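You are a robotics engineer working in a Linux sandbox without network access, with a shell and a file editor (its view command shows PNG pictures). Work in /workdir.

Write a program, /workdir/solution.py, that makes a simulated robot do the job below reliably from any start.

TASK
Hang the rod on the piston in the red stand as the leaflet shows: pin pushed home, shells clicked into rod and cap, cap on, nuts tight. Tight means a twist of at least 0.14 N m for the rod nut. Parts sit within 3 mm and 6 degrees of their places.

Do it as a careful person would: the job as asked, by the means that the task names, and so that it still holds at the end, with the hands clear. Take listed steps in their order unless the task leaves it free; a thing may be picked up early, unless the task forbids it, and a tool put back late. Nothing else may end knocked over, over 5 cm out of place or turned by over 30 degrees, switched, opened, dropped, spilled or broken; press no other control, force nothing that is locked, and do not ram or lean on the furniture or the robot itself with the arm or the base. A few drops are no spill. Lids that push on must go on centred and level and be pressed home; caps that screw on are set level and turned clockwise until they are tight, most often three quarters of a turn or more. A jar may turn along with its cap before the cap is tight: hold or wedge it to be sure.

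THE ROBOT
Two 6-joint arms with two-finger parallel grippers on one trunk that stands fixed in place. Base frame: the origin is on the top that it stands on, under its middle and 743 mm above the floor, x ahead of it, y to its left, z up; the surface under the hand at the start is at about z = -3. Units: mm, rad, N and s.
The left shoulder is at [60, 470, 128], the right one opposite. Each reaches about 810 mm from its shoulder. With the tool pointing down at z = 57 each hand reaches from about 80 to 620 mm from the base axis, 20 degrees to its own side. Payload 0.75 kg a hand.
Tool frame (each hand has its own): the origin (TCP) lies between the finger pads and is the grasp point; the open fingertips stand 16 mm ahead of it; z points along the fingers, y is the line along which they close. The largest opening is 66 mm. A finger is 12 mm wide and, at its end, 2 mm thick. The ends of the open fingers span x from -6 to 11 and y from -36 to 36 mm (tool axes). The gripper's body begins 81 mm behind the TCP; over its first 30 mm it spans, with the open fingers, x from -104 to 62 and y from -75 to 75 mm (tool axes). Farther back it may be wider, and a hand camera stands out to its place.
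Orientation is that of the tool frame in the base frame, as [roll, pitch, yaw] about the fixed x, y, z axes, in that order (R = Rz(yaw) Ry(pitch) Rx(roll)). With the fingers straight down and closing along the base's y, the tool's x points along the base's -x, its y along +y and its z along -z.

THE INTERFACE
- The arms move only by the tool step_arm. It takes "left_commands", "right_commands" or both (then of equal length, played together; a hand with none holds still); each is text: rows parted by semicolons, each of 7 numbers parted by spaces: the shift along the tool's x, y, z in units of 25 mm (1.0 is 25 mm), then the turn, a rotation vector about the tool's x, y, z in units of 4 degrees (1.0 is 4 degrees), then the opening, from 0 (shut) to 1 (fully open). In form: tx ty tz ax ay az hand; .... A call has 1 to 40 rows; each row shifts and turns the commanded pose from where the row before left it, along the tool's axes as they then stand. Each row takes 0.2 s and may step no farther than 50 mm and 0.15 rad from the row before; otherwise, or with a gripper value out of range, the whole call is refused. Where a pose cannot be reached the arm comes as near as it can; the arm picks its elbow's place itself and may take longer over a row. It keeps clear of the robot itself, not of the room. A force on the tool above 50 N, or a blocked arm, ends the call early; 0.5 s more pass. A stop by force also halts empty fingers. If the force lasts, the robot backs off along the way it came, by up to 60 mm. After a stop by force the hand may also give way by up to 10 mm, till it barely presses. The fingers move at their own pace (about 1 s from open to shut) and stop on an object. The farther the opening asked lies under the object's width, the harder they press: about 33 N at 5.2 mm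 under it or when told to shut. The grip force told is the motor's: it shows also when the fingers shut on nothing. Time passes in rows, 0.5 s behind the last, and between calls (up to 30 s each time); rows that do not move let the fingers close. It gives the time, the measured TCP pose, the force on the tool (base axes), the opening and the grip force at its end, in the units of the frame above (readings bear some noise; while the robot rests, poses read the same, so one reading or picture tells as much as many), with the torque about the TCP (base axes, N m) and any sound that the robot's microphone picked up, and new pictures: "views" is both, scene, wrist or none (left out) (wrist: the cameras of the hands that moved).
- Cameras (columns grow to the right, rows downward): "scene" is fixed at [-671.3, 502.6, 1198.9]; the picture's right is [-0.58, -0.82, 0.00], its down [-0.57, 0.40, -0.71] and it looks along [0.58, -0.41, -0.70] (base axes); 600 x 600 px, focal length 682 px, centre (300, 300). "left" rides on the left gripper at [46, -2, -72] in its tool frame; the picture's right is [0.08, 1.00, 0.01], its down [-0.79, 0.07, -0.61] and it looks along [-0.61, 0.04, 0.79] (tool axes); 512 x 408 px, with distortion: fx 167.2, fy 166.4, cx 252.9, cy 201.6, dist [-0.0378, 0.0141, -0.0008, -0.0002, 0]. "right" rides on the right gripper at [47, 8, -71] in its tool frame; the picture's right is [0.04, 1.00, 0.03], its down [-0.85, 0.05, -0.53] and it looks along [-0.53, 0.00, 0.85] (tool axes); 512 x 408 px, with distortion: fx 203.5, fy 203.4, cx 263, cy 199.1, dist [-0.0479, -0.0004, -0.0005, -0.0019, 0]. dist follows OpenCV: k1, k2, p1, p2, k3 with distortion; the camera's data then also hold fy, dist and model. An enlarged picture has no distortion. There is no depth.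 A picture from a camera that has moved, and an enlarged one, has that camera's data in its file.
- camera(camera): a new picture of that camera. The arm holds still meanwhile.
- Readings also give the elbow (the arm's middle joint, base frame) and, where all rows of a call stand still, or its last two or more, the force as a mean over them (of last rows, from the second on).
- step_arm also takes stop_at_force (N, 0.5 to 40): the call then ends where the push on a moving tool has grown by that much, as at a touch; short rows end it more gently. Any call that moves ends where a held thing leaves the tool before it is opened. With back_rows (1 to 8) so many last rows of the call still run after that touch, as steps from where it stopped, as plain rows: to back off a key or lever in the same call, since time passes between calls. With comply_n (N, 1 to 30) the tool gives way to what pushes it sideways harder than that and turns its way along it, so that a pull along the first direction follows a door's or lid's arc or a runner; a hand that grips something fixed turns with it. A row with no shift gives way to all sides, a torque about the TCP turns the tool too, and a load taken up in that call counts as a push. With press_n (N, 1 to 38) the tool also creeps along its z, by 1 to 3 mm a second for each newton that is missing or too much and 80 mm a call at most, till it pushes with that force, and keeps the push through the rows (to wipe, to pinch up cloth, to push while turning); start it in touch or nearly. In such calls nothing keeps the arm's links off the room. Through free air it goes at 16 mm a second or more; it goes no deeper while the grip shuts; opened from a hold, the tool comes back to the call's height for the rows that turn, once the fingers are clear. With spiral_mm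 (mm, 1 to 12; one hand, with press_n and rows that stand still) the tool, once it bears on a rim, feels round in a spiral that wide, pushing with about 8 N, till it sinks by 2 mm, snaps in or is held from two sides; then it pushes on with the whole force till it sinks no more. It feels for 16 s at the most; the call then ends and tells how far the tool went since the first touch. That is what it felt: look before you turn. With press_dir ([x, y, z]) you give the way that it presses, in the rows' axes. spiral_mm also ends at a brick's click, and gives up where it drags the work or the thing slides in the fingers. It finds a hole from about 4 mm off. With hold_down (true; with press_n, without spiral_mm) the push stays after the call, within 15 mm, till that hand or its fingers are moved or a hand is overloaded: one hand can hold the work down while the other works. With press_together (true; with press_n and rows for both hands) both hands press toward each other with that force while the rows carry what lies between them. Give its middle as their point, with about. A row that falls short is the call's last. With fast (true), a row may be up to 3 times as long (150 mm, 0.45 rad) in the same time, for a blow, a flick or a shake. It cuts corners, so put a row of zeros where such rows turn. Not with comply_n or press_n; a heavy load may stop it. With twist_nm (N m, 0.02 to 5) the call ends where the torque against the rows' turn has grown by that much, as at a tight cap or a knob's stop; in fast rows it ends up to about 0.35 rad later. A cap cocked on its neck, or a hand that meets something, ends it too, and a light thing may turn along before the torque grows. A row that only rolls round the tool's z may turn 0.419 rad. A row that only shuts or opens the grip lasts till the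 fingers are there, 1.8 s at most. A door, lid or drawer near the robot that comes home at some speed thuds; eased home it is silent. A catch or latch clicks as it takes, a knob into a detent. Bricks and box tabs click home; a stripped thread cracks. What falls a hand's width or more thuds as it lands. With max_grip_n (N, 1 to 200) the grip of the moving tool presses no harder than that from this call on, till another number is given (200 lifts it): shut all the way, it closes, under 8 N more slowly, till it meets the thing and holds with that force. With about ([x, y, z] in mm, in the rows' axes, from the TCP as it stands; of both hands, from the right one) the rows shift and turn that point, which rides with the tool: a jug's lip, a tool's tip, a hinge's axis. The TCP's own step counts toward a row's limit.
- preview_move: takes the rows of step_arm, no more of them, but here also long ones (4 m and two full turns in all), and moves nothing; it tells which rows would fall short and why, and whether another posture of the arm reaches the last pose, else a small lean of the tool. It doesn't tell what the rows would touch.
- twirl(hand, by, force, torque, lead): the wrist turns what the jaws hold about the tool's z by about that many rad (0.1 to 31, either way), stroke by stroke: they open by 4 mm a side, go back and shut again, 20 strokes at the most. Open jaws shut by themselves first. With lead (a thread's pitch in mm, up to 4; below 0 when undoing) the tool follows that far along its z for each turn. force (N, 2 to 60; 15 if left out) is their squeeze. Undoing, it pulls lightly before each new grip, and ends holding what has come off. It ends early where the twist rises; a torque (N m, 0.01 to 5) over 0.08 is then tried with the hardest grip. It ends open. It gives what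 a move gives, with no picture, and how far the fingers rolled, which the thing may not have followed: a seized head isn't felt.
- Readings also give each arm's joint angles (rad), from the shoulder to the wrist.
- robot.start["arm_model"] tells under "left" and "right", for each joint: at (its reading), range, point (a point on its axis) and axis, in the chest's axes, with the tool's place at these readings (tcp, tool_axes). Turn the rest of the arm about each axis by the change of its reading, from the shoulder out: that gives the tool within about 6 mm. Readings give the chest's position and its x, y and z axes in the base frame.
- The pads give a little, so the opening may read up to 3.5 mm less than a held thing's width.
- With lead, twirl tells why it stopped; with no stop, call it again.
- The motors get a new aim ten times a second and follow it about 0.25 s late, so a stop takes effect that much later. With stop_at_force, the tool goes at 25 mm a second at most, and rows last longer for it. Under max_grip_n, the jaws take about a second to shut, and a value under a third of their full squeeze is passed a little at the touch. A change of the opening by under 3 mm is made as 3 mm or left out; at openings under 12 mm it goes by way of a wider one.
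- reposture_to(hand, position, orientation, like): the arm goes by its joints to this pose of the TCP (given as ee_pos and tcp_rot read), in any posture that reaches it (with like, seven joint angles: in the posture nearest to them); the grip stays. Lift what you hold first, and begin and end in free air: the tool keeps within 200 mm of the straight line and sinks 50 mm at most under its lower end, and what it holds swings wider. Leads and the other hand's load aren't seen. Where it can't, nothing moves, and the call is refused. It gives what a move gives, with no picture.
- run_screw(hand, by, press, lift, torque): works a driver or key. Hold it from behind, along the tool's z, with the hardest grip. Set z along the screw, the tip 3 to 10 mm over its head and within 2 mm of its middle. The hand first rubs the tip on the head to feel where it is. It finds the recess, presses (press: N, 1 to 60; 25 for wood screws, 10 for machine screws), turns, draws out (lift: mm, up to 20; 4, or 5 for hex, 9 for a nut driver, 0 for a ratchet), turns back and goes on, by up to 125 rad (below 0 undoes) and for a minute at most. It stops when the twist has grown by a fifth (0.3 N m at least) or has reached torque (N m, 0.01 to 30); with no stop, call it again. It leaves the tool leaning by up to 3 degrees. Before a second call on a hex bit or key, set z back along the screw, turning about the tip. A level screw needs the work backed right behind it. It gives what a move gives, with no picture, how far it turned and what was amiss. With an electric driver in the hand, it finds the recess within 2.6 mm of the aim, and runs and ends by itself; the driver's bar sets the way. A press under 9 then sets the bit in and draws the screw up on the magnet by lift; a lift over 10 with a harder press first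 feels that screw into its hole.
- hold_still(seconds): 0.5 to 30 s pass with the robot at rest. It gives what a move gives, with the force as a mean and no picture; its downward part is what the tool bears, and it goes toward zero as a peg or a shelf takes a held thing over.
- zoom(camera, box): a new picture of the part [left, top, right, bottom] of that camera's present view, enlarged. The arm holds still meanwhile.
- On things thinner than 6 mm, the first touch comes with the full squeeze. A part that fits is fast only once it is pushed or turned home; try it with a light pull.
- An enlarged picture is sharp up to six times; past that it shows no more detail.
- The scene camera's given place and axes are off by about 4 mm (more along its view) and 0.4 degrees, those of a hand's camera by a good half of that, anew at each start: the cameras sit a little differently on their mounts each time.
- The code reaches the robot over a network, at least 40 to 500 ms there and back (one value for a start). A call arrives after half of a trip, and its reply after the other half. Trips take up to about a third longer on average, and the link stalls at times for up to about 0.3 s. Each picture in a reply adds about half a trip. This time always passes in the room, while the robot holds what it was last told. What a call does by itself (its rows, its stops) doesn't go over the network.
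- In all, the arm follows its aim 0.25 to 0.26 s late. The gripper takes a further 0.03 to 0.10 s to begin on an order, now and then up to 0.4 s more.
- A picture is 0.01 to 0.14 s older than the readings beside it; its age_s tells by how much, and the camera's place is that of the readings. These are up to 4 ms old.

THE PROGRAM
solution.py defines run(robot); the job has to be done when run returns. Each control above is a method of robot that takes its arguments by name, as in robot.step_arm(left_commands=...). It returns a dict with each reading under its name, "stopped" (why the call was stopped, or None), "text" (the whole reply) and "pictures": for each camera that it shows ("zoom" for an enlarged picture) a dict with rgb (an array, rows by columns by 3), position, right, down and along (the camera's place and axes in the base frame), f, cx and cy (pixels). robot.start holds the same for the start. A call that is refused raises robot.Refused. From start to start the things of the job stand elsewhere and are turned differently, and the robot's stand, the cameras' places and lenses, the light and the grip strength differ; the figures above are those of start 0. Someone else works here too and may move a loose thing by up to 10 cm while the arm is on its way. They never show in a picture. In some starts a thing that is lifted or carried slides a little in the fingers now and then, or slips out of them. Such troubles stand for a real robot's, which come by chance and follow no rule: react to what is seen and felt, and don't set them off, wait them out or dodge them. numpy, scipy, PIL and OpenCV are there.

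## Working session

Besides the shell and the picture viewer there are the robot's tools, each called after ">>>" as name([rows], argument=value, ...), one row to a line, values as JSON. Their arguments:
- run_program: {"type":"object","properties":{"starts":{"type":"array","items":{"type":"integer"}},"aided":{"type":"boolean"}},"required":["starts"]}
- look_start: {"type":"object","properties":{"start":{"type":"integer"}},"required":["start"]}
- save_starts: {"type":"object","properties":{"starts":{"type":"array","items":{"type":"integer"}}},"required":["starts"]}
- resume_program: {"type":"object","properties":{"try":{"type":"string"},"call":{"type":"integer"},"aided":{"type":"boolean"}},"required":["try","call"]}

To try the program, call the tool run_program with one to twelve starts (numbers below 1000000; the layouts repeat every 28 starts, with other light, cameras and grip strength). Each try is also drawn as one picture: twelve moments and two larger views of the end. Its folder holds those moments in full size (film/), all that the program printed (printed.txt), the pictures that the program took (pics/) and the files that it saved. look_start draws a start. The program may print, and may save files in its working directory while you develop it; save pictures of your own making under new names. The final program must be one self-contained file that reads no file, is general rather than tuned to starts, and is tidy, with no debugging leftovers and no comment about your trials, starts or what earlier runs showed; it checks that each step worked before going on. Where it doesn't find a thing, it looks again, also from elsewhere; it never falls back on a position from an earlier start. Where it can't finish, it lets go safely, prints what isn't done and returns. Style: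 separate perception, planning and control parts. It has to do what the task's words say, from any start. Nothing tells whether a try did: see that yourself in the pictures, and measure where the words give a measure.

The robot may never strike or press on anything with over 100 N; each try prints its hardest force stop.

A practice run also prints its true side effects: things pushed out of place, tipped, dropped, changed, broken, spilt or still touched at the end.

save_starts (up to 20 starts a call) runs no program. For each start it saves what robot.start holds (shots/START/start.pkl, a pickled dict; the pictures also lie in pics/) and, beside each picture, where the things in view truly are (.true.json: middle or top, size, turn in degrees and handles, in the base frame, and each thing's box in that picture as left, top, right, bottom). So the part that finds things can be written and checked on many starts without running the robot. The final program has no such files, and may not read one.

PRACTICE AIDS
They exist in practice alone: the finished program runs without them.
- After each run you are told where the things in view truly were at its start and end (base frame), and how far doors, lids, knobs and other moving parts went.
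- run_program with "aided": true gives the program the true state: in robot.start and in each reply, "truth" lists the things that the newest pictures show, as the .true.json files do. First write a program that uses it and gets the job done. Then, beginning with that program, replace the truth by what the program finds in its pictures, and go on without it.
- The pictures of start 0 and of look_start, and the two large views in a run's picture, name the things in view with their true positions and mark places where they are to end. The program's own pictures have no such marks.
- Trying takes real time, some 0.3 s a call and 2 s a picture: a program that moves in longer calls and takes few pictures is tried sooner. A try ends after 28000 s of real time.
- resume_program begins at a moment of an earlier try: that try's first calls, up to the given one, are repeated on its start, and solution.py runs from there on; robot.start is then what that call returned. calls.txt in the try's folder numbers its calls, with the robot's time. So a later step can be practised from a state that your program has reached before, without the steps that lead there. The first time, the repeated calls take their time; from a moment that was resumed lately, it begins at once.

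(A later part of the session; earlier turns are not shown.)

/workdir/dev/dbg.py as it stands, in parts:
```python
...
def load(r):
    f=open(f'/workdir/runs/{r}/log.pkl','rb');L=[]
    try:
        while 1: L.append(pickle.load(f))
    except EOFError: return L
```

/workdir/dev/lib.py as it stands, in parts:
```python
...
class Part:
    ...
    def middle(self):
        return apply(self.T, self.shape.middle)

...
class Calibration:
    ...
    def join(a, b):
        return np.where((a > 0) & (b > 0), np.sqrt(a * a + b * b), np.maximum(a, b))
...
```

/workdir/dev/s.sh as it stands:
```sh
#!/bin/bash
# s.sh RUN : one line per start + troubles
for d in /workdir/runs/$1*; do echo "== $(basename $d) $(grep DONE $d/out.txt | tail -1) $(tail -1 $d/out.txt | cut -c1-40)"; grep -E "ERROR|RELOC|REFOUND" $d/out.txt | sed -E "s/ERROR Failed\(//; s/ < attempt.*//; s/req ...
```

```bash
cd /workdir
dev/s.sh 033 14 170; cat dev/dbg.py
```

```text
== 033_start28 [1052 1666s c171] DONE pin checked [1056 1683s c172] END
== 033_start29 [522 796s c124] DONE shell clicked into the rod [576 875s c132] END
[276 443s] 'the pin does not go home') drive_pin
[302 480s] 'the pin is not where it should be') measure < inspect < pin_shortfall < drive_pin
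[328 525s] REFOUND pin [382.69 68.96 38.12] [-0.01 -0. 1. ]
[371 589s] 'the fingers did not close well on the shell') close_on < pick < acquire < fetch < present < fit_shell < <lambda>
[398 623s] REFOUND shell [404.17 316.65 6.24] [-0. -0.01 1. ]
[420 652s] 'the fingers did not close well on the shell') close_on < pick < acquire < fetch < present < fit_shell < <lambda>
[447 687s] REFOUND shell [391.94 319.01 6.84] [-0. -0.05 1. ]
[543 824s] 'the left arm stopped: stopped in row 5 (left hand): the held thing left the tool; the commanded pose is now the measured one') check < send < follow < slide <
[572 856s] REFOUND shell [535.4 372.09 16.24] [0. 0. 1.]
[572 856s] ERROR AttributeError("'NoneType' object has no attribute 'name'") part_blocks < space < poke < press_shell < fit_shell < <lambda>
== 033_start30 [287 492s c110] DONE pin pushed home [353 640s c120] END
[320 561s] 'the right arm stopped: stopped in row 1 (right hand): the held thing left the tool; the commanded pose is now the measured one') check < send < follow < settl
[350 622s] REFOUND shell [178.71 24.96 145.36] [ 0. -0.02 1. ]
[350 622s] ERROR AttributeError("'NoneType' object has no attribute 'name'") part_blocks < space < poke < press_shell < fit_shell < <lambda>
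== 033_start31 [1203 2082s c180] DONE pin checked [1207 2097s c180] END
[361 597s] RELOCATED shell [363.25 -10.44 4.71]
[454 737s] 'the shell is not where it should be') measure < sight < approach < pick < acquire < fetch < present < fit_shell < <lambda>
[474 774s] REFOUND shell [ 90.79 -67.43 4.1 ] [ 0. -0.07 1. ]
[727 1164s] 'the nut does not go onto its stud') start_nut < <lambda>
[753 1203s] RELOCATED nut [321.03 -15.54 -0.53]
== 033_start35 [525 814s c136] DONE shell clicked into the rod [711 1257s c253] END
[82 201s] 'the left arm stopped: stopped in row 10 (left hand): the held thing left the tool; the commanded pose is now the measured one') check < send < follow < slide <
[107 247s] REFOUND rod [ 72.72 168.26 0.18] [-1. -0. -0.01]
[349 566s] RELOCATED shell [383.02 26.44 -0.76]
[386 621s] RELOCATED shell [401.51 -33.26 1.43]
[405 641s] 'the right arm stopped: stopped in row 6 (right hand): the held thing left the tool; the commanded pose is now the measured one') check < send < follow < slide
[433 682s] REFOUND shell [401.74 -32.42 0.46] [ 0. -0.07 1. ]
[531 832s] 'the shell is not where it should be') measure < sight < approach < pick < acquire < relocate < arrange < fetch < present < fit_shell < <lambda>
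[600 977s] REFOUND shell [-67.2 -2.87 1.67] [-0.16 0.01 -0.99]
[608 1013s] 'the shell is not where it should be') measure < sight < approach < pick < acquire < relocate < arrange < fetch < present < fit_shell < <lambda>
[690 1154s] REFOUND shell [ 60.94 348.08 13.06] [-0.15 -0.03 -0.99]
[690 1154s] 'no hand can bring the shell to its place') fetch < present < fit_shell < <lambda>
[692 1169s] 'no hand can bring the shell to its place') fetch < present < fit_shell < <lambda>
[694 1179s] 'no hand can bring the shell to its place') fetch < present < fit_shell < <lambda>
[696 1190s] 'no hand can bring the shell to its place') fetch < present < fit_shell < <lambda>
== 033_start36 [1201 2469s c188] DONE pin checked [1206 2486s c188] END
[312 600s] 'the shell is not where it should be') measure < sight < approach < pick < acquire < fetch < present < fit_shell < <lambda>
[333 644s] REFOUND shell [350.71 -32.75 9.38] [-0. -0.02 1. ]
[1121 2271s] 'the right arm cannot move straight there') line < slide < close_on < tighten < tighten_nut < <lambda>
[1136 2328s] 'the right arm cannot move straight there') line < slide < close_on < tighten < tighten_nut < <lambda>
== 033_start37 [492 1187s c1087] DONE pin started [517 1250s c1093] END
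[229 460s] RELOCATED pin [ 320.75 -101.61 7.24]
[255 548s] 'the right arm stopped: out of reach') check < send < follow < slide < hover < insert < start_pin
[267 610s] 'the right arm stopped: out of reach') check < send < follow < slide < hover < insert < start_pin
[280 677s] 'the right arm stopped: out of reach') check < send < follow < slide < hover < insert < start_pin
[306 756s] 'the robot refused reposture_to: it found no way there; nothing moved') call < traverse < travel < acquire < fetch < present < start_pin
[311 796s] 'the left arm stopped: out of reach') check < send < follow < traverse < travel < acquire < fetch < present < start_pin
[314 829s] 'the left arm stopped: out of reach') check < send < follow < traverse < travel < acquire < fetch < present < start_pin
[336 875s] RELOCATED pin [320.23 6.68 8.01]
[360 952s] 'the pin is not where it should be') measure < align < start_pin
[369 996s] 'the pin is not where it should be') measure < align < start_pin
[492 1187s] 'no hand can push the pin') drive_pin
[496 1197s] 'no hand can push the pin') drive_pin
[498 1200s] 'no hand can push the pin') drive_pin
[500 1204s] 'no hand can push the pin') drive_pin
== 033_start4 [260 575s c101] DONE pin pushed home [545 1206s c142] END
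[276 617s] 'the right arm stopped: stopped in row 34 (right hand): the held thing left the tool; the commanded pose is now the measured one') check < send < follow < trav
[303 657s] REFOUND shell [268.26 -2.18 10.52] [-1. -0. -0.]
[342 760s] RELOCATED shell [126.08 230.81 10.51]
[374 828s] RELOCATED shell [212.47 148.65 13.33]
[388 859s] 'the left arm stopped: stopped in row 27 (left hand): the held thing left the tool; the commanded pose is now the measured one') check < send < follow < traver
[412 912s] REFOUND shell [195.09 -6.64 154.51] [0. 0.27 0.96]
[425 950s] 'the fingers did not close well on the shell') close_on < pick < acquire < fetch < present < fit_shell < <lambda>
[443 985s] 'the fingers did not close well on the shell') close_on < pick < acquire < fetch < present < fit_shell < <lambda>
[463 1028s] 'the fingers did not close well on the shell') close_on < pick < acquire < fetch < present < fit_shell < <lambda>
[480 1061s] 'the fingers did not close well on the shell') close_on < pick < acquire < fetch < present < fit_shell < <lambda>
[497 1103s] 'the fingers did not close well on the shell') close_on < pick < acquire < fetch < present < fit_shell < <lambda>
[517 1141s] 'the fingers did not close well on the shell') close_on < pick < acquire < fetch < present < fit_shell < <lambda>
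[536 1183s] 'the fingers did not close well on the shell') close_on < pick < acquire < fetch < present < fit_shell < <lambda>
[541 1193s] 'a step keeps failing') attempt < run
"""development hooks: logs, overlays, checkpoints"""
import sys,os,time,pickle,glob,functools,traceback
import lib
from lib import *
np.set_printoptions(precision=2,suppress=True,linewidth=200)
S=dict(n=0,calls=0,t=0,out=None,quiet=0,truth={})
def log(*a): print('[%d %.0fs c%.0f]'%(S['calls'],S['t'],time.process_time()),*[' '.join(str(x).split()) if isinstance(x,np.ndarray) else ('%.2f'%x if isinstance(x,float) else x) for x in a],file=S['out'] or sys.stdout)
def tw(T): return untwist(T)*[1,1,1,57.3,57.3,57.3]
def overlay(f,s=1.):
    ims=[]
    for e in f.searches:
        v=f.views[e.index];im=cv2.resize((255*(v.rgb/255.)**.7).astype(np.uint8),None,fx=s,fy=s,interpolation=cv2.INTER_CUBIC)
        for (u,w),n,o in zip((e.uv+.5)*s-.5,e.normals,getattr(e,'found',e.length*0)/np.maximum(e.length,1e-3)):
            cv2.line(im,(int((u-1.5*n[1])*16),int((w+1.5*n[0])*16)),(int((u+1.5*n[1])*16),int((w-1.5*n[0])*16)),(0,255,0) if o>.4 else (255,0,255),1,cv2.LINE_AA,4)
        ims.append(im)
    ims+=[v.rgb for i,v in enumerate(f.views) if i not in [e.index for e in f.searches]]
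    return np.hstack([cv2.resize(i,(i.shape[1]*410//i.shape[0],410),interpolation=cv2.INTER_AREA) for i in ims[:4]])
class Rec:
    def __init__(s,robot): s.robot=robot;s.start=robot.start;s.Refused=robot.Refused;s.f=open('log.pkl','wb');s.put('start',{},robot.start)
    def __getstate__(s): return {}
    def __setstate__(s,d): pass
    def put(s,n,k,r):
        pickle.dump((n,S['calls'],k,{a:b for a,b in r.items() if a!='pictures'}),s.f);s.f.flush();S['t']=r.get('t',S['t'])
        if r.get('pictures') and r.get('truth'): S['seen']=r['truth'];A=S.setdefault('all',[]);A+=[t for t in r['truth'] if not any(t['name']==o['name'] and norm(np.subtract(t['centre'],o['centre']))<5 for o in A)]
        x=[l for l in r['text'].split('\n') if not l.startswith(('left_','right_','chest','t:','picture','saved')) and 'joints allow' not in l and l.strip()]
        if x and n not in('start','zoom','camera'): log('  >>',n,' | '.join(x)[:300])
    def __getattr__(s,n):
        def f(**k):
            S['calls']+=1;r=getattr(s.robot,n)(**k);s.put(n,k,r);return r
        return f
def wrap_(cls,name,after):
    f=getattr(cls,name)
    @functools.wraps(f)
    def g(self,*a,**k):
        c=S['calls'];r=f(self,*a,**k);after(self,r,S['calls']-c,*a,**k);return r
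    setattr(cls,name,g)
def fit_after(f,r,n,*a,**k):
    if S['quiet']: return
    S['n']+=1;who=sys._getframe(2).f_code.co_name;who=sys._getframe(3).f_code.co_name if who=='measure' else who;c=S.get('cell');nm=[p.name for p in ([c.kit.leaflet,*c.kit.fixed,*c.kit.loose] if c else []) if p.shape is f.shape]
    log('fit%d'%S['n'],who,*nm,'sc',float(f.score),[e.count for e in f.searches],f.x[:6]*[1,1,1,57.3,57.3,57.3],'sl',np.array([norm(f.slides[e.index])*e.pixel for e in f.searches]),*(['k',float(f.size)] if abs(f.size-1)>1e-3 else []))
    if S['out'] and f.views: cv2.imwrite('fit%03d.jpg'%S['n'],overlay(f)[...,::-1])
def install():
    wrap_(Fit,'__init__',fit_after)
    wrap_(Arm,'settle',lambda a,r,n,T,point=TIP,*x,**k:log('settle',a.hand,n,'err',apply(a.pose(),point)-apply(T,point),'deg',gap(a.pose(),T)[1]*57.3))
    wrap_(Arm,'push',lambda a,r,n,T,d,f,point=TIP,*x,**k:log('push',a.hand,n,'missing',float(r),'e',float(a.effort),'err',apply(a.pose(),point)-apply(T,point),'deg',gap(a.pose(),T)[1]*57.3,'F',a.link.readings[a.hand+'_wrist_force']))
    wrap_(Calibration,'learn',lambda c,r,n,m:norm(m(c.x))>7 and log('cal rejected',c.kin.hand,m(c.x)))
    wrap_(Cell,'travel',lambda c,r,n,a,q:n and log('travel',a.hand,a.q,a.pose()[:3,3].round()))
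def begin(robot):
    S['out']=open('out.txt','w',buffering=1);install();return Rec(robot)
def save(obj,name):
    for v in S['cell'].bench.views: v.cache.clear()
    pickle.dump((obj,S['calls'],S['t'],S['n']),open('ck_%s.pkl'%name,'wb'));log('CHECKPOINT',name,'call',S['calls'])
def resume(robot):
    """loads the checkpoint that was saved at this moment of an earlier try"""
    for f in sorted(glob.glob('/workdir/runs/*/ck_*.key'),reverse=True):
        t,p=pickle.load(open(f,'rb'))
        if abs(t-robot.start['t'])<3 and norm(p-np.r_[robot.start['left_ee_pos'],robot.start['right_ee_pos']])<3:
            obj,S['calls'],S['t'],S['n']=pickle.load(open(f[:-3]+'pkl','rb'));c=S['cell']=getattr(obj,'cell',obj)
            log('resumed',f,t-robot.start['t']);c.link.robot=robot;c.link.readings={**c.link.readings,**robot.start};return obj,f.split('ck_')[-1][:-4]
    raise RuntimeError('no checkpoint')
_save=save
def save(obj,name):
    r=S['cell'].link.readings;pickle.dump((r['t'],np.r_[r['left_ee_pos'],r['right_ee_pos']]),open('ck_%s.key'%name,'wb'));_save(obj,name)
def truth(*names):
    for t in S.get('seen',[]):
        if t['name'].split()[-1] in names: log('   TRUTH',t['name'],t['centre'],t['yaw'],t['tilt'],t['foot_top_z'])
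def err():
    e=sys.exc_info();log('ERROR',repr(e[1])[:200],' < '.join('%s:%d'%(f.name,f.lineno) for f in traceback.extract_tb(e[2])[::-1] if f.name!='g'))
def rel():
    ps=[t for t in S.get('seen',[])+S.get('all',[]) if t['name'].endswith('piston')]
    if ps: log('   TRUTH',' '.join('%s%s y%d t%d'%(t['name'].split()[-1],(np.subtract(t['centre'],ps[0]['centre'])).astype(int),t['yaw']-ps[0]['yaw'],t['tilt']) for t in S['seen'] if t is not ps[0] and norm(np.subtract(t['centre'],ps[0]['centre'])[:2])<70))
def load(r):
    f=open(f'/workdir/runs/{r}/log.pkl','rb');L=[]
    try:
        while 1: L.append(pickle.load(f))
    except EOFError: return L
```

```bash
cd /workdir; awk -F'[][ ]' '$2>=255 && $2<=450' runs/033_start29/out.txt | grep -v -E "confirm|travel" | cut -c1-190
```

```text
[271 438s c96] push left 18 missing -1.88 e 13.79 err [-2. -5.26 6.75] deg 0.72 F [24.8, -10.1, -2.0]
[272 440s c96] push left 1 missing 0.29 e 13.79 err [ 0.18 -5.06 10.44] deg 1.64 F [25.2, -10.7, 2.0]
[276 443s c96] fit25 measure_base stand sc 0.55 [58, 169] [-0.04 -0.01 -0.03 0. -0.02 -0. ] sl [0.14 0.22]
[276 443s c97] fit26 inspect pin sc 0.63 [80] [-3.46 -0.21 -0.16 -0. 0.29 0.67] sl [0.07]
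[276 443s c97] inspect pin in stand [-3.46 -0.21 43.69 -0. 0.29 0.67]
[276 443s c97] ERROR Failed('the pin does not go home') require:33 < drive_pin:2541 < attempt:2383
[276 443s c97]    TRUTH rod[ 0 -1 78] y0 t1 pin[3 0 3] y-90 t90
[286 463s c97] settle left 3 err [-0.37 0.06 -0.18] deg 0.25
[294 472s c97] push left 8 missing -1.22 e 11.64 err [-1.23 -0.31 -0.02] deg 0.19 F [3.5, 4.3, 0.9]
[298 477s c97] push left 4 missing 1.91 e 14.64 err [1.94 1.33 0.68] deg 0.36 F [10.2, 4.4, 0.5]
[302 480s c97] fit27 measure_base stand sc 0.56 [131, 49] [-0.02 0. -0.01 0.02 -0. -0.01] sl [0.43 0.12]
[302 480s c97] fit28 inspect pin sc 0.00 [] [0. 0. 0. 0. 0. 0.] sl []
[302 480s c97] fit29 inspect pin sc 0.00 [] [0. 0. 0. 0. 0. 0.] sl []
[302 480s c98] fit30 inspect pin sc 0.00 [] [0. 0. 0. 0. 0. 0.] sl []
[302 480s c98] fit31 inspect pin sc 0.00 [] [0. 0. 0. 0. 0. 0.] sl []
[302 480s c98] fit32 inspect pin sc 0.00 [] [0. 0. 0. 0. 0. 0.] sl []
[302 480s c98] ERROR Failed('the pin is not where it should be') measure:769 < inspect:2458 < pin_shortfall:2496 < drive_pin:2541 < attempt:2383
[302 480s c98]    TRUTH rod[-1 -1 78] y0 t1 pin[0 0 3] y-91 t90
[328 525s c104] REFOUND pin [382.69 68.96 38.12] [-0.01 -0. 1. ]
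[341 555s c105] settle left 6 err [-0.4 -0.27 -0.31] deg 0.33
[343 557s c105] push left 2 missing 0.18 e 0.00 err [ 0.17 -0.15 -1.5 ] deg 0.23 F [12.4, -6.9, -2.6]
[348 563s c105] push left 5 missing 2.17 e 3.00 err [ 2.17 -0.19 2.72] deg 0.58 F [10.3, -4.5, -1.7]
[352 566s c105] fit39 measure_base stand sc 0.47 [217, 175] [ 0.02 -0.01 0.08 -0.01 0. 0. ] sl [0.4 0.18]
[352 566s c105] fit40 inspect pin sc 0.70 [73, 32] [ 0.59 -0.12 -0.07 -0. -0.28 -0.23] sl [0.06 0.07]
[352 566s c105] inspect pin in stand [ 0.41 -0.12 43.79 -0. -0.28 -0.23]
[352 566s c105]    TRUTH rod[-1 -1 78] y0 t1 pin[0 0 3] y-91 t90
[352 566s c105] DONE pin pushed home
[352 566s c105] CHECKPOINT 4 call 352
[357 574s c106] fit41 sight shell sc 0.70 [195, 104] [ 0.18 -0.51 -0.21 0.14 0.61 -0.53] sl [0.22 0.44]
[360 576s c106] fit42 sight shell sc 0.78 [148, 15] [-0.04 0.14 -0.09 -0.02 -0.02 -0.16] sl [0.14 0.09]
[366 583s c106] settle left 5 err [-0.15 -0.28 2.68] deg 0.30
[370 588s c106] push left 4 missing 5.47 e 2.00 err [-0.05 0.63 5.5 ] deg 0.19 F [-7.7, 3.5, 26.1]
[371 589s c106] ERROR Failed('the fingers did not close well on the shell') require:33 < close_on:2158 < pick:2176 < acquire:2205 < fetch:2240 < present:2422 < fit_shell:2581 < <lambda>:2369
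[371 589s c106]    TRUTH rod[-1 -1 78] y0 t1 pin[0 0 3] y-91 t90
[398 623s c112] REFOUND shell [404.17 316.65 6.24] [-0. -0.01 1. ]
[403 634s c113] fit51 sight shell sc 0.66 [164, 154] [ 0.09 0.22 0.06 -0.08 -0.23 -0.12] sl [0.14 0.18]
[406 637s c113] fit52 sight shell sc 0.68 [164, 117] [-0.1 0.24 0.12 -0.06 -0.12 0.08] sl [0.07 0.16]
[415 646s c113] settle left 8 err [ 0.59 -0.79 1.73] deg 0.39
[419 651s c113] push left 4 missing 4.65 e 2.00 err [ 0.8 -0.74 4.65] deg 0.39 F [-0.4, -2.7, 15.8]
[420 652s c113] ERROR Failed('the fingers did not close well on the shell') require:33 < close_on:2158 < pick:2176 < acquire:2205 < fetch:2240 < present:2422 < fit_shell:2581 < <lambda>:2369
[420 652s c113]    TRUTH rod[-1 -1 78] y0 t1 pin[0 0 3] y-91 t90
[447 687s c120] REFOUND shell [391.94 319.01 6.84] [-0. -0.05 1. ]
```

```bash
cd /workdir; python3 dev/mont.py view/a.jpg 1 1000 runs/033_start29/fit041.jpg runs/033_start29/fit042.jpg 2>&1 | tail -1; cat dev/mont.py; cat dev/tl.py; python3 dev/tl.py runs/033_start29 4 l 360 372
```

```text
import sys
from PIL import Image,ImageDraw
def mont(files,out,cols=3,size=None,labels=None):
    ims=[Image.open(f).convert('RGB') if isinstance(f,str) else (f if isinstance(f,Image.Image) else Image.fromarray(f)) for f in files]
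    if size: ims=[im.resize((size,int(size*im.height/im.width)),Image.LANCZOS) for im in ims]
    w=max(i.width for i in ims);h=max(i.height for i in ims)
    W=Image.new('RGB',(w*min(cols,len(ims)),h*((len(ims)+cols-1)//cols)))
    for i,im in enumerate(ims):
        W.paste(im,(w*(i%cols),h*(i//cols)))
        lab=labels[i] if labels else (files[i].split('/')[-1] if isinstance(files[i],str) else str(i))
        ImageDraw.Draw(W).text((w*(i%cols)+3,h*(i//cols)+3),lab,fill=(255,255,0))
    W.save(out)
if __name__=='__main__':
    mont(sys.argv[4:],sys.argv[1],int(sys.argv[2]),int(sys.argv[3]) or None)
"""tl.py RUN ck l|r from to : tip path in the bore's frame, with force"""
from dbg import *
r,ck,h,a,b=sys.argv[1:6];c=pickle.load(open(f'/workdir/runs/{r}/ck_{ck}.pkl','rb'))[0].cell;arm=c.arms[h=='r'];B=inv(c.kit.bore());o=[]
for n,i,k,x in load(r):
    if int(a)<=i<=int(b) and n=='step_arm' and arm.hand+'_commands' in k:
        p=apply(B@arm.cal.tool(arm.kin.read(x)),TIP);F=B[:3,:3]@x[arm.hand+'_wrist_force'];o.append('%.1f,%.1f,%.1f|%.0f,%.0f,%.0f'%(*p,*F))
print(*o)Traceback (most recent call last):
  File "/workdir/dev/tl.py", line 3, in <module>
    r,ck,h,a,b=sys.argv[1:6];c=pickle.load(open(f'/workdir/runs/{r}/ck_{ck}.pkl','rb'))[0].cell;arm=c.arms[h=='r'];B=inv(c.kit.bore());o=[]
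                                           ~~~~^^^^^^^^^^^^^^^^^^^^^^^^^^^^^^^^^^^^^^^
FileNotFoundError: [Errno 2] No such file or directory: '/workdir/runs/runs/033_start29/ck_4.pkl'
```

View /workdir/view/a.jpg

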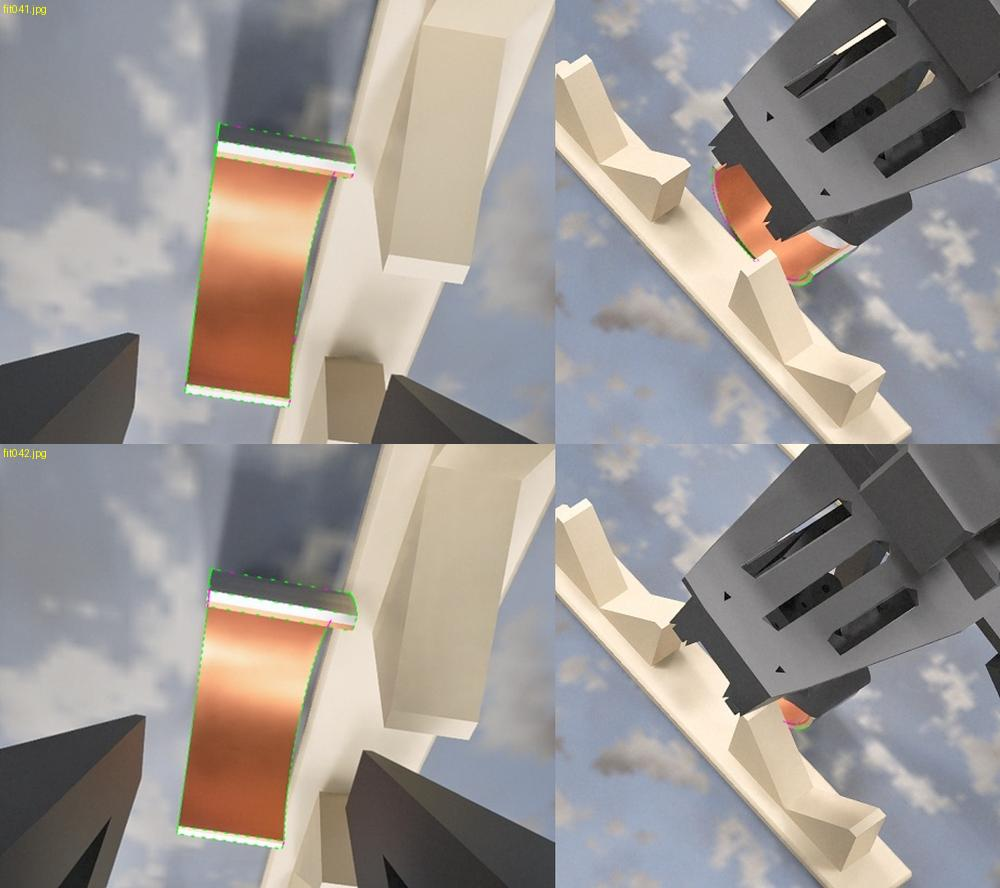

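```bash
cd /workdir; cat src/22_space.py src/24_planner.py
```

```text
def block(T, low, high, radius=0.):
    """A box at pose T, widened by a radius round its own z."""
    middle = (np.array(low) + high) / 2
    return np.r_[inv(T @ shift(middle))[:3].ravel(), high - middle, radius]


def part_blocks(part):
    if part.name != 'leaflet':
        return [block(part.T, *box) for box in part.shape.boxes]
    (top, half, height), depth = part.shape.boxes[0, 1], part.shape.high[0]
    sheet = part.T @ turn(1, np.arctan2(top, height))
    return [block(sheet, (-4, -half - 4, 0), (12, half + 4, np.hypot(top, height) + 4)),
            block(part.T, (top / 2, -half, 0), (depth, half, height / 2)),
            block(part.T, (top * 0.8, -half, 0), (depth, half, height * 0.8)), block(part.T, *part.shape.boxes[1])]


def robot_blocks(foot, shoulders):
    """The mast, whose foot has the given pose, and the arms' bases."""
    blocks = [block(foot, (0, 0, -20), (0, 0, 45), 50), block(foot, (-29, -29, 0), (29, 29, 65), 5),
              block(foot, (0, 0, 0), (0, 0, 102), 32), block(foot @ MAST_POSE, (0, 0, 0), (0, 0, 800), 18)]
    for x, y, _ in shoulders:
        at = shift([x, y, 0])
        blocks += [block(at, (-20, -7, 0), (12, 7, 84), 98), block(at, (0, 0, 0), (0, 0, 97), 92),
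                   block(at, (0, 0, 0), (0, 0, 160), 55), block(at, (-200, -105, -20), (105, 105, 12))]
    return blocks


def block_distances(blocks, balls):
    """Clearance between each ball (x, y, z, radius) and each block."""
    frames = blocks[:, :12].reshape(-1, 4)
    d = np.abs(balls[:, :3] @ frames[:, :3].T + frames[:, 3]).reshape(len(balls), -1, 3) - blocks[:, 12:15]

    def join(a, b):
        return np.where((a > 0) & (b > 0), np.sqrt(a * a + b * b), np.maximum(a, b))
    return join(join(d[..., 0], d[..., 1]) - blocks[:, 15], d[..., 2]) - balls[:, 3:]


def ball_clearance(a, b):
    return np.min(cdist(a[:, :3], b[:, :3]) - a[:, 3:] - b[:, 3], initial=1000)


def placed(T, balls):
    return np.column_stack([apply(T, balls[:, :3]), balls[:, 3]])


def finger_balls(width):
    """Points on the fingers' edges, in the tool's frame."""
    z = np.array([15.35, 8, 0, -9, -19, -30, -42, -55])
    xs = [np.interp(z, [-50, -34, 15.35], x) for x in ([-27, -20.5, -1.6], [0, 0, 3.5], [28.5, 19, 8.5])]
    inner, outer = 0.1 * (15.35 - z), np.interp(z, [-55, -33, 15.35], [27.5, 24, 1.5])
    lines = [(xs[0], inner), (xs[2], inner)] + [(x, outer) for x in xs]
    return np.vstack([np.column_stack([x, side * (width / 2 + y), z, (15.35 - z) / 25])
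                      for side in (-1, 1) for x, y in lines])


def hand_balls(seat):
    """The gripper's rail, motor, camera bracket and camera, in the tool's frame."""
    return np.array([(x, y, -88, 20) for x in (-8, 8) for y in np.linspace(-64, 64, 7)]
                    + [(x, y, -99, 16) for x in (-26, 20) for y in (-35, 0, 35)]
                    + [(-22, 0, -115, 31), (0, 0, -118, 30), (-55, 0, -122, 23)]
                    + [(x, y, z, 23) for x, z in ((-78, -121), (-100, -112)) for y in (-9, 9)]
                    + [(*apply(seat, [0, 0, -11]), 16)])


def link_balls(points, T):
    """The wrist, the forearm and the upper arm."""
    shoulder, elbow, wrist = points[1:4]
    runs = ((wrist + T[:3, 2] * 50, wrist, [42] * 3), (wrist * 0.85 + elbow * 0.15, elbow, [38, 38, 32, 32, 32, 36, 50]),
            (elbow * 0.85 + shoulder * 0.15, elbow * 0.4 + shoulder * 0.6, [40] * 4))
    return np.vstack([np.column_stack([np.linspace(a, b, len(radii)), radii]) for a, b, radii in runs])


class Space:
    """What one arm has to keep clear of.

    Only the fingers and the load may come up to the blocks that are there to be touched.
    """

    SWEEP = np.array([520, 520, 420, 220, 220, 120])  # mm that the hand moves per rad of each joint

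    def __init__(self, arm, blocks, touched, balls):
        self.cal, self.kin, self.shunned = arm.cal, arm.kin, arm.shunned
        self.blocks, self.hard, self.balls = np.array(blocks + touched), len(blocks), balls
        self.guarded = np.array(robot_blocks(np.eye(4), [self.kin.shoulder]))
        self.hand, self.fingers, self.tips = hand_balls(arm.cal.seat()), None, None

    def gripping(self, width, load=()):
        """This space for fingers at some width, with the points of a load in the tool's frame."""
        space = copy.copy(self)
        space.fingers = finger_balls(width)
        space.tips = np.vstack([space.fingers, np.pad(np.reshape(load, (-1, 3)), ((0, 0), (0, 1)))])
        return space

    def body(self, q, true=True):
        """Balls that cover the hand, the links, and the fingers with their load."""
        T, points = self.cal.chain(q) if true else self.kin.chain(q)[:2]
        return placed(T, self.hand), link_balls(points, T), placed(T, self.tips if true else self.fingers)

    def clearance(self, q):
        """The least room round the arm; the robot guards its own body by the uncorrected readings."""
        hand, links, tips = self.body(q)
        own = ball_clearance(np.vstack([hand, tips]), links[3:]) - 10
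        return min(block_distances(self.blocks, np.vstack([hand, links[:-2]])).min(),
                   block_distances(self.blocks[:self.hard], tips).min(),
                   3 * block_distances(self.guarded, np.vstack(self.body(q, False)[::2])).min() - 6,
                   ball_clearance(np.vstack([hand, links, tips]), self.balls), 3 * own)

    def strain(self, q):
        """Cost of a posture: near the joints' ends, with a straight wrist, stretched out or unlucky before."""
        room = np.minimum(q - self.kin.low, self.kin.high - q)
        return (np.sum(np.maximum(1 - room / 0.25, 0)) * 2 + np.interp(abs(q[4]), [0.2, 0.25, 0.45], [99, 3, 0])
                + max(0.9 - q[2], 0) * 3 + 0.15 * abs(q[3]) + 0.05 * abs(q[5]) + 0.2 * (q[4] < 0)
                + sum(3 * np.exp(-norm(q - bad) / 0.4) for bad in self.shunned))

    def least_strain(self, T):
        postures = (self.kin.ik(T, bend) for bend in (1, -1))
        return min((self.strain(q) for q in postures if self.kin.within_limits(q)), default=np.inf)

    def rate(self, poses):
        """Cost of passing through some tool poses in one posture, and the joints at the first."""
        best = np.inf, None
        for bend in (1, -1):
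            joints = list(itertools.takewhile(lambda q: q is not None, (self.cal.reading(T, bend) for T in poses)))
            if len(joints) < len(poses) or np.abs(np.diff(joints, axis=0)).max(initial=0) > 0.8:
                continue
            cost = max(self.strain(q) for q in joints)
            if cost < best[0]:
                room = min(self.clearance(q) for q in joints)
                cost += 6 * np.exp(-room / 5) + 0.5 * np.exp(-room / 25)
                if room > -4 and cost < best[0]:
                    best = cost, joints[0]
        return best

    def route(self, start, goal, margin=22):
        """Corners of a clear path through joint space; it needs less room close to its ends."""
        ends = [(q, self.clearance(q) - 3) for q in (start, goal)]

        def reach(a, b):
            """The farthest clear point on the way from a to b."""
            length, done, last = max(norm((b - a) * self.SWEEP), 1e-6), 0., a
            while True:
                q = b if done >= length else a + (b - a) * done / length
                spare = self.clearance(q) - min([margin] + [c + 0.1 * norm((q - e) * self.SWEEP) for e, c in ends])
                if spare < 0:
                    return last
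                if q is b:
                    return b
                done, last = done + max(spare, 7), q if abs(q[4]) > 0.2 else last

        corners_ = self.connect(start, goal, reach)
        route = [start]
        while len(corners_) > 1:
            skip = next(i for i in range(len(corners_) - 1, 0, -1) if i == 1 or reach(corners_[0], corners_[i]) is corners_[i])
            corners_ = corners_[skip:]
            route.append(corners_[0])
        return route

    def connect(self, start, goal, reach):
        """Grows a tree of clear moves from each end until the two meet."""
        if reach(start, goal) is goal:
            return [start, goal]
        random = np.random.default_rng(1)
        trees = [[start]], [[goal]]
        for attempt in range(240):
            near, far = trees[attempt % 2], trees[1 - attempt % 2]
            if attempt < 6:
                end = near[0][0]
                aim = self.cal.reading(shift(EZ * 50 * (1 + attempt // 2)) @ self.cal.tool(end), np.sign(end[4]))
            else:
                aim = start + (goal - start) * random.random() - np.array([0, 0.5, 0.1, 0, 0, 0]) * random.random()
                aim = aim + random.standard_normal(6) * (0.1 + attempt / 200)
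            if not self.kin.within_limits(aim, 0.1) or abs(aim[4]) < 0.2:
                continue
            grown = []
            for tree in (near, far):
                branch = min(tree, key=lambda path: norm((path[-1] - aim) * self.SWEEP))
                aim = reach(branch[-1], aim)
                grown.append(branch + [aim])
                tree.append(grown[-1])
            if grown[0][-1] is grown[1][-1]:
                path = grown[0] + grown[1][-2::-1]
                return path if path[0] is start else path[::-1]
        raise Failed(f'the {self.kin.hand} arm finds no clear way')


def eased(route):
    """Rows of joint angles along a route, slow at each corner."""
    rows = []
    for a, b in zip(route, route[1:]):
        count = int(max(norm((b - a) * Space.SWEEP) / 34, np.abs(b - a).max() / 0.1)) + 2
        t = np.linspace(0, 1, count + 1)[1:]
        rows += list(a + np.outer(0.35 * t + 0.65 * (1 - np.cos(np.pi * t)) / 2, b - a))
    return rows
Goal = namedtuple('Goal', 'path bases')  # the poses that a part passes on its way in, and what it may touch
Move = namedtuple('Move', 'cost arm grasp path q')  # path: the part's poses; q: the joints where the move begins


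def cheapest(moves, count=1):
    return sorted((move for move in moves if move.q is not None), key=lambda move: move.cost)[:count]


def total(moves):
    return sum(move.cost for move in moves) if moves else np.inf


def from_above(T, height, bases=()):
    return Goal([raised(T, height), raised(T, height / 2), T], list(bases))


class Planner:
    """Chooses hands and grasps. A plan is a list of moves; it is empty when there is no way."""

    STANDOFF = 60  # mm from which a hand comes straight at a part
    GAP = 6  # mm between each open finger and the part
    FAIR = 14  # the cost of a plan that needs no alternative

    def __init__(self, cell):
        self.cell = cell
        self.random = np.random.default_rng(2)

    @staticmethod
    def lowest(tool, grasp):
        """The height of the fingers' lowest point."""
        return placed(tool, finger_balls(grasp.width))[:, 2].min()

    def takes(self, arm, part, grasps):
        """The ways to pick a part up, best first. A part that is in a hand already stays as it is."""
        if self.cell.holder(part):
            return [Move(0., arm, grasp, [], arm.q) for grasp in grasps
                    if arm.held is part and np.allclose(grasp.T, arm.grasp.T)]
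        space, moves = self.cell.space(arm, [part], alone=True), []
        floor = apply(part.T, part.shape.edges[:, 0])[:, 2].min()
        for grasp in grasps:
            T = part.T @ grasp.T
            if T[2, 2] < -0.5 and self.lowest(T, grasp) > floor - 1:
                poses = [backed(T, self.STANDOFF), backed(T, 15), T, raised(T, self.STANDOFF)]
                cost, q = space.gripping(grasp.width + 2 * self.GAP).rate(poses)
                moves.append(Move(cost + grasp.cost + 3 * abs(T[2, 1]), arm, grasp, [part.T], q))
        return cheapest(moves, None)

    def puts(self, arm, part, grasps, goal):
        """For each grasp the best way to bring a part to its goal, best first."""
        space, moves = self.cell.space(arm, goal.bases, alone=True, without=part), []
        for grasp in grasps:
            loaded = space.gripping(grasp.width + self.GAP, apply(inv(grasp.T), part.outline))
            options = []
            for path in (np.array(goal.path) @ twin for twin in part.twins):
                tools = list(path @ grasp.T)
                if tools[-1][2, 2] < 0 and self.lowest(tools[-1], grasp) > self.cell.bench.z - 1:
                    cost, q = loaded.rate(tools + [backed(tools[-1], 25)])
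                    options.append(Move(cost + grasp.cost, arm, grasp, path, q))
            moves += [best._replace(grasp=grasp._replace(T=twin @ grasp.T), path=best.path @ inv(twin))
                      for best in cheapest(options) for twin in part.twins]
        return cheapest(moves, None)

    def put_cost(self, part, goal):
        """How hard it is for the better hand to fit a part, however it came by it."""
        return min(total(self.puts(arm, part, fitting_grasps(part), goal)[:1]) for arm in self.cell.arms)

    def poke(self, poses, way, width, touching):
        """The best way for either hand to press with its fingertips in one of some (cost, tool pose)."""
        moves = []
        for arm in self.cell.arms:
            space = self.cell.space(arm, touching, alone=True).gripping(width)
            for extra, T in poses:
                path = [shift(way) @ T, T]
                cost, q = space.rate([backed(path[0], 15), *path])
                moves.append(Move(cost + extra + 0.002 * gap(arm.pose(), T)[0], arm, None, path, q))
        return cheapest(moves)

    def stroke(self, arms, nut, touching):
        """The grip from which one of some hands can turn a nut farthest."""
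        moves = []
        for arm, grasp in itertools.product(arms, fitting_grasps(nut)):
            space = self.cell.space(arm, touching, alone=True).gripping(grasp.width)
            path = [nut.T @ turn(2, -angle * DEG) for angle in range(0, 720, 15)]
            rated = [space.rate([raised(T, 18) @ grasp.T, T @ grasp.T]) for T in path[:24]] * 2
            for first in (i for i in range(0, 24, 4) if rated[i][1] is not None):
                last = first
                while last < first + 20 and rated[last + 1][0] < self.FAIR and norm(rated[last + 1][1] - rated[last][1]) < 0.8:
                    last += 1
                cost = np.mean([cost for cost, _ in rated[first:last + 1]]) + rated[first][0] + 60 / (last - first + 0.1)
                moves.append(Move(cost + grasp.cost, arm, grasp, path[first:last + 1], rated[first][1]))
        return cheapest(moves)

    def delivery(self, part, goal, grasps=None):
        """The best way to bring a part to its goal, with one hand if that is good enough."""
        grasps = grasps or fitting_grasps(part)
        plan = self.direct(part, grasps, goal)
        if total(plan) < self.FAIR or part.name in ('shell', 'nut'):
            return plan
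        return min(plan, self.passed(part, grasps, goal), key=total)

    def direct(self, part, grasps, goal):
        """The best (take, put) for one hand alone."""
        plans = []
        for arm in self.cell.arms:
            puts = self.puts(arm, part, grasps, goal)
            plans += [[take, put] for take in self.takes(arm, part, [put.grasp for put in puts])
                      for put in puts if put.grasp is take.grasp]
        return min(plans, key=total, default=[])

    def passed(self, part, grasps, goal):
        """The best (take, give, receive, put) with a pass from hand to hand."""
        pairs = []
        for giver, taker in itertools.permutations(self.cell.arms):
            takes = self.takes(giver, part, [giver.grasp] if giver.held else all_round(part, lifting_grasps(part)))[:12]
            puts = self.puts(taker, part, grasps, goal) if takes else []
            for take, put in itertools.product(takes, puts[::len(puts) // 100 * 2 + 1]):
                room = self.room_between(take, put)
                if room > 4:
                    pairs.append((take.cost + put.cost + 6 * np.exp(-room / 5), take, put))
        pairs.sort(key=lambda pair: pair[0])
        meetings = ((take, self.meeting(part, take, put), put) for _, take, put in pairs[:40])
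        return min(itertools.islice(([take, *meeting, put] for take, meeting, put in meetings if meeting), 8),
                   key=total, default=[])

    def room_between(self, *moves):
        """Clearance between two hands on one part."""
        return ball_clearance(*[placed(m.grasp.T, np.vstack([hand_balls(m.arm.cal.seat()),
                                                             finger_balls(m.grasp.width + self.GAP)])) for m in moves])

    def meeting(self, part, give, receive):
        """Where two hands with their grasps on a part can best meet, low over the bare bench: (give, receive)."""
        spaces = [self.cell.space(m.arm, alone=True, without=part).gripping(
            m.grasp.width + 2 * self.GAP, apply(inv(m.grasp.T), part.outline)) for m in (give, receive)]
        directions = [m.grasp.T[:3, 2] for m in (give, receive)]
        places = self.random.uniform((120, -200, 110), (450, 200, 330), (300, 3))
        options = []
        for place, room in zip(places, self.cell.room(places, part)):
            wanted = [unit(unit(place - m.arm.kin.shoulder) - 0.8 * EZ + 0.5 * self.random.standard_normal(3))
                      for m in (give, receive)]
            spin = self.random.standard_normal(3)
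            T = pose(Rotation.align_vectors([*wanted, spin], [*directions, EX], [1, 1, 0.05])[0].as_matrix(), place)
            T = T @ shift(-part.shape.middle)
            options.append((sum(s.least_strain(T @ m.grasp.T) for s, m in zip(spaces, (give, receive)))
                            + place[2] / 200 + np.interp(room, [0, 60], [1, 0]), T))
        for cost, T in sorted(options, key=lambda option: option[0])[:40]:
            rated = [s.rate([backed(T @ m.grasp.T, d) for d in order])
                     for s, m, order in zip(spaces, (give, receive), ((0, self.STANDOFF), (self.STANDOFF, 0)))]
            if all(q is not None and s.clearance(q) > 25 for s, (_, q) in zip(spaces, rated)):
                links = [s.body(q)[1] for s, (_, q) in zip(spaces, rated)]
                if ball_clearance(*links) > 60:
                    return [m._replace(cost=cost / 2, path=[T], q=q) for m, (_, q) in zip((give, receive), rated)]
        return []

    def best_take(self, part, grasps):
        return cheapest(sum((self.takes(arm, part, all_round(part, grasps)) for arm in self.cell.arms), []))

    def righting(self, part):
        """The best way to pick a part up so that it can be put on its usual side."""
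        return self.best_take(part, [grasp for grasp in lifting_grasps(part) if (part.rests[0] @ grasp.T)[2, 2] < -0.5])

    def detour(self, part, cost_onward):
        """The best way to put a part down on the bare bench, so that the job can go on from there.

        A part that cannot be put on its usual side at once is put on the next one. Returns (cost, plan).
        """
        places = self.random.uniform((60, -380, 0), (480, 380, 0), (400, 3)) + self.cell.bench.z * EZ
        places = places[self.cell.room(places, part) > part.extent / 2 + 15][:40]
        places = sorted(places, key=lambda place: abs(place[1]) + 0.3 * norm(place - part.middle()))
        for rest in part.rests[:2]:
            poses = [pose(rot(2, self.random.uniform(-np.pi, np.pi)), place) @ part.lying(rest) for place in places]
            plans = (self.delivery(part, from_above(T, 40), fitting_grasps(part) + lifting_grasps(part)) for T in poses)
            options = []
            for plan in itertools.islice(filter(None, plans), 12):
                with self.cell.supposing(part, plan[-1].path[-1]):
                    onward = cost_onward() if rest is part.rests[0] else self.FAIR + total(self.righting(part))
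                options.append((max(total(plan), onward), plan))
                if sum(cost < self.FAIR for cost, _ in options) == 3:
                    break
            if options:
                return min(options, key=lambda option: option[0])
        return np.inf, []
```

```bash
cd /workdir/dev; cat > /tmp/a.py <<'E'
from dbg import *
import glob
for d in sorted(glob.glob('/workdir/runs/033_*')):
    j=pickle.load(open(d+'/ck_1.pkl','rb'))[0]
    k=j.kit
    print(d[-7:],'k %.3f'%k.size,' '.join('%s=%s'%(p.name,None if p.T is None else p.middle().round().astype(int)) for p in (*k.fixed,*k.loose)).replace('  ',' '))
j=pickle.load(open('/workdir/runs/033_start29/ck_4.pkl','rb'))[0]
k=j.kit;c=j.cell
print(c.bench.z,k.cradle.T, [s.T[:3,3] for s in k.shells])
for t in c.truth: print(t['name'],t['centre'],t['size'] if 'size' in t else '',t['yaw'])
E
PYTHONPATH=. python3 /tmp/a.py
```

```text
Traceback (most recent call last):
  File "/tmp/a.py", line 1, in <module>
    from dbg import *
  File "/workdir/dev/dbg.py", line 3, in <module>
    import lib
  File "/workdir/dev/lib.py", line 14, in <module>
    import cv2
ModuleNotFoundError: No module named 'cv2'
```

```bash
cd /workdir/dev; echo $PYTHONPATH; PYTHONPATH=.:$PYTHONPATH python3 /tmp/a.py
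```

```text
start28 k 0.974 stand=[158 -21 51] tray=[ 226 -212  7] cradle=[ 115 -261  11] pin rest=[152 299  5] rod=[187 132  7] pin=[152 299 19] cap=[ -10 -273  12] shell=[ 282 -338  8] shell=[ 291 -199  8] nut=[ 149 -130  3] nut=[ 40 -128  4]
start29 k 1.047 stand=[383 69 53] tray=[317 261  5] cradle=[428 308 10] pin rest=[ 386 -251  4] rod=[ 403 -150  6] pin=[ 386 -251  18] cap=[535 372 11] shell=[490 234  6] shell=[404 317  7] nut=[280 132  2] nut=[534 125  0]
start30 k 0.932 stand=[177 23 52] tray=[ 250 -166  9] cradle=[ 140 -217  13] pin rest=[164 343  9] rod=[235 228 10] pin=[164 343 22] cap=[ 13 -344  15] shell=[ 342 -204  11] shell=[ 275 -345  11] nut=[ 184 -189  6] nut=[ 285 -129  5]
start31 k 1.018 stand=[184 29 50] tray=[ 233 -167  3] cradle=[ 118 -204  7] pin rest=[209 348  2] rod=[201 213  4] pin=[209 348 16] cap=[312 56  9] shell=[ 66 -336  5] shell=[ 135 -108  5] nut=[ 200 -258  1] nut=[ 252 -236  0]
start35 k 1.021 stand=[161 17 46] tray=[ 217 -178  -1] cradle=[ 103 -219  3] pin rest=[177 336 -2] rod=[ 73 171  0] pin=[177 336 12] cap=[312 -70  5] shell=[ 62 -192  -2] shell=[ 58 -194  9] nut=[ 156 -124  -4] nut=[266 -95 -5]
start36 k 0.996 stand=[176 16 54] tray=[ 236 -177  8] cradle=[ 123 -221  12] pin rest=[184 335  7] rod=[191 205  9] pin=[184 335 20] cap=[380 -99 13] shell=[ 324 -210  9] shell=[292 -32 10] nut=[ 348 -362  4] nut=[278 61  4]
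start37 k 1.046 stand=[137 -14 55] tray=None cradle=[ 84 -251  12] pin rest=[145 305  7] rod=[115 185  8] pin=[145 305 21] cap=[273 132 14] shell=[218 -84  7] shell=[108 90 10] nut=[ 38 -234  4] nut=[ 272 -172  4]
_start4 k 0.988 stand=[192 -10 56] tray=[ 254 -202  11] cradle=[ 143 -247  15] pin rest=[194 309 10] rod=[186 175 12] pin=[194 309 23] cap=[313 43 17] shell=[ 184 -327  12] shell=[ 191 -240  13] nut=[ 256 -315  8] nut=[ 356 -213  7]
-5.037451158975321 [[  1.     0.02   0.   428.34]
 [ -0.02   1.    -0.   308.49]
 [ -0.     0.     1.    -4.62]
 [  0.     0.     0.     1.  ]] [array([489.97, 234.16,  18.07]), array([404.17, 317.21,  18.73])]
studded rod [399.0, -150.0, 6.0] [23.0, 79.0, 179.0] -12.0
wrist pin [382.0, -251.0, 18.0] [20.0, 20.0, 63.0] 89.0
rod cap [528.0, 372.0, 11.0] [22.0, 79.0, 32.0] 177.0
bearing shell [484.0, 235.0, 7.0] [20.0, 48.0, 24.0] 135.0
bearing shell [398.0, 317.0, 7.0] [20.0, 48.0, 24.0] 178.0
rod nut [529.0, 126.0, 1.0] [14.0, 16.0, 13.0] -134.0
rod nut [273.0, 131.0, 1.0] [14.0, 16.0, 13.0] 61.0
bare piston [377.0, 69.0, 36.0] [79.0, 79.0, 56.0] -1.0
leaflet [176.0, -106.0, 125.0] [412.0, 189.0, 260.0] 90.0
lead chart [-229.0, -221.0, 124.0] [408.0, 187.0, 258.0] -91.0
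studded rod [435.0, -61.0, 113.0] [23.0, 79.0, 179.0] 74.0
studded rod [377.0, 72.0, 211.0] [23.0, 79.0, 179.0] -1.0
studded rod [377.0, 70.0, 148.0] [23.0, 79.0, 179.0] -1.0
studded rod [377.0, 69.0, 114.0] [23.0, 79.0, 179.0] -1.0
wrist pin [446.0, 67.0, 38.0] [20.0, 20.0, 63.0] -91.0
wrist pin [410.0, 69.0, 38.0] [20.0, 20.0, 63.0] -92.0
wrist pin [381.0, 70.0, 39.0] [20.0, 20.0, 63.0] -90.0
```

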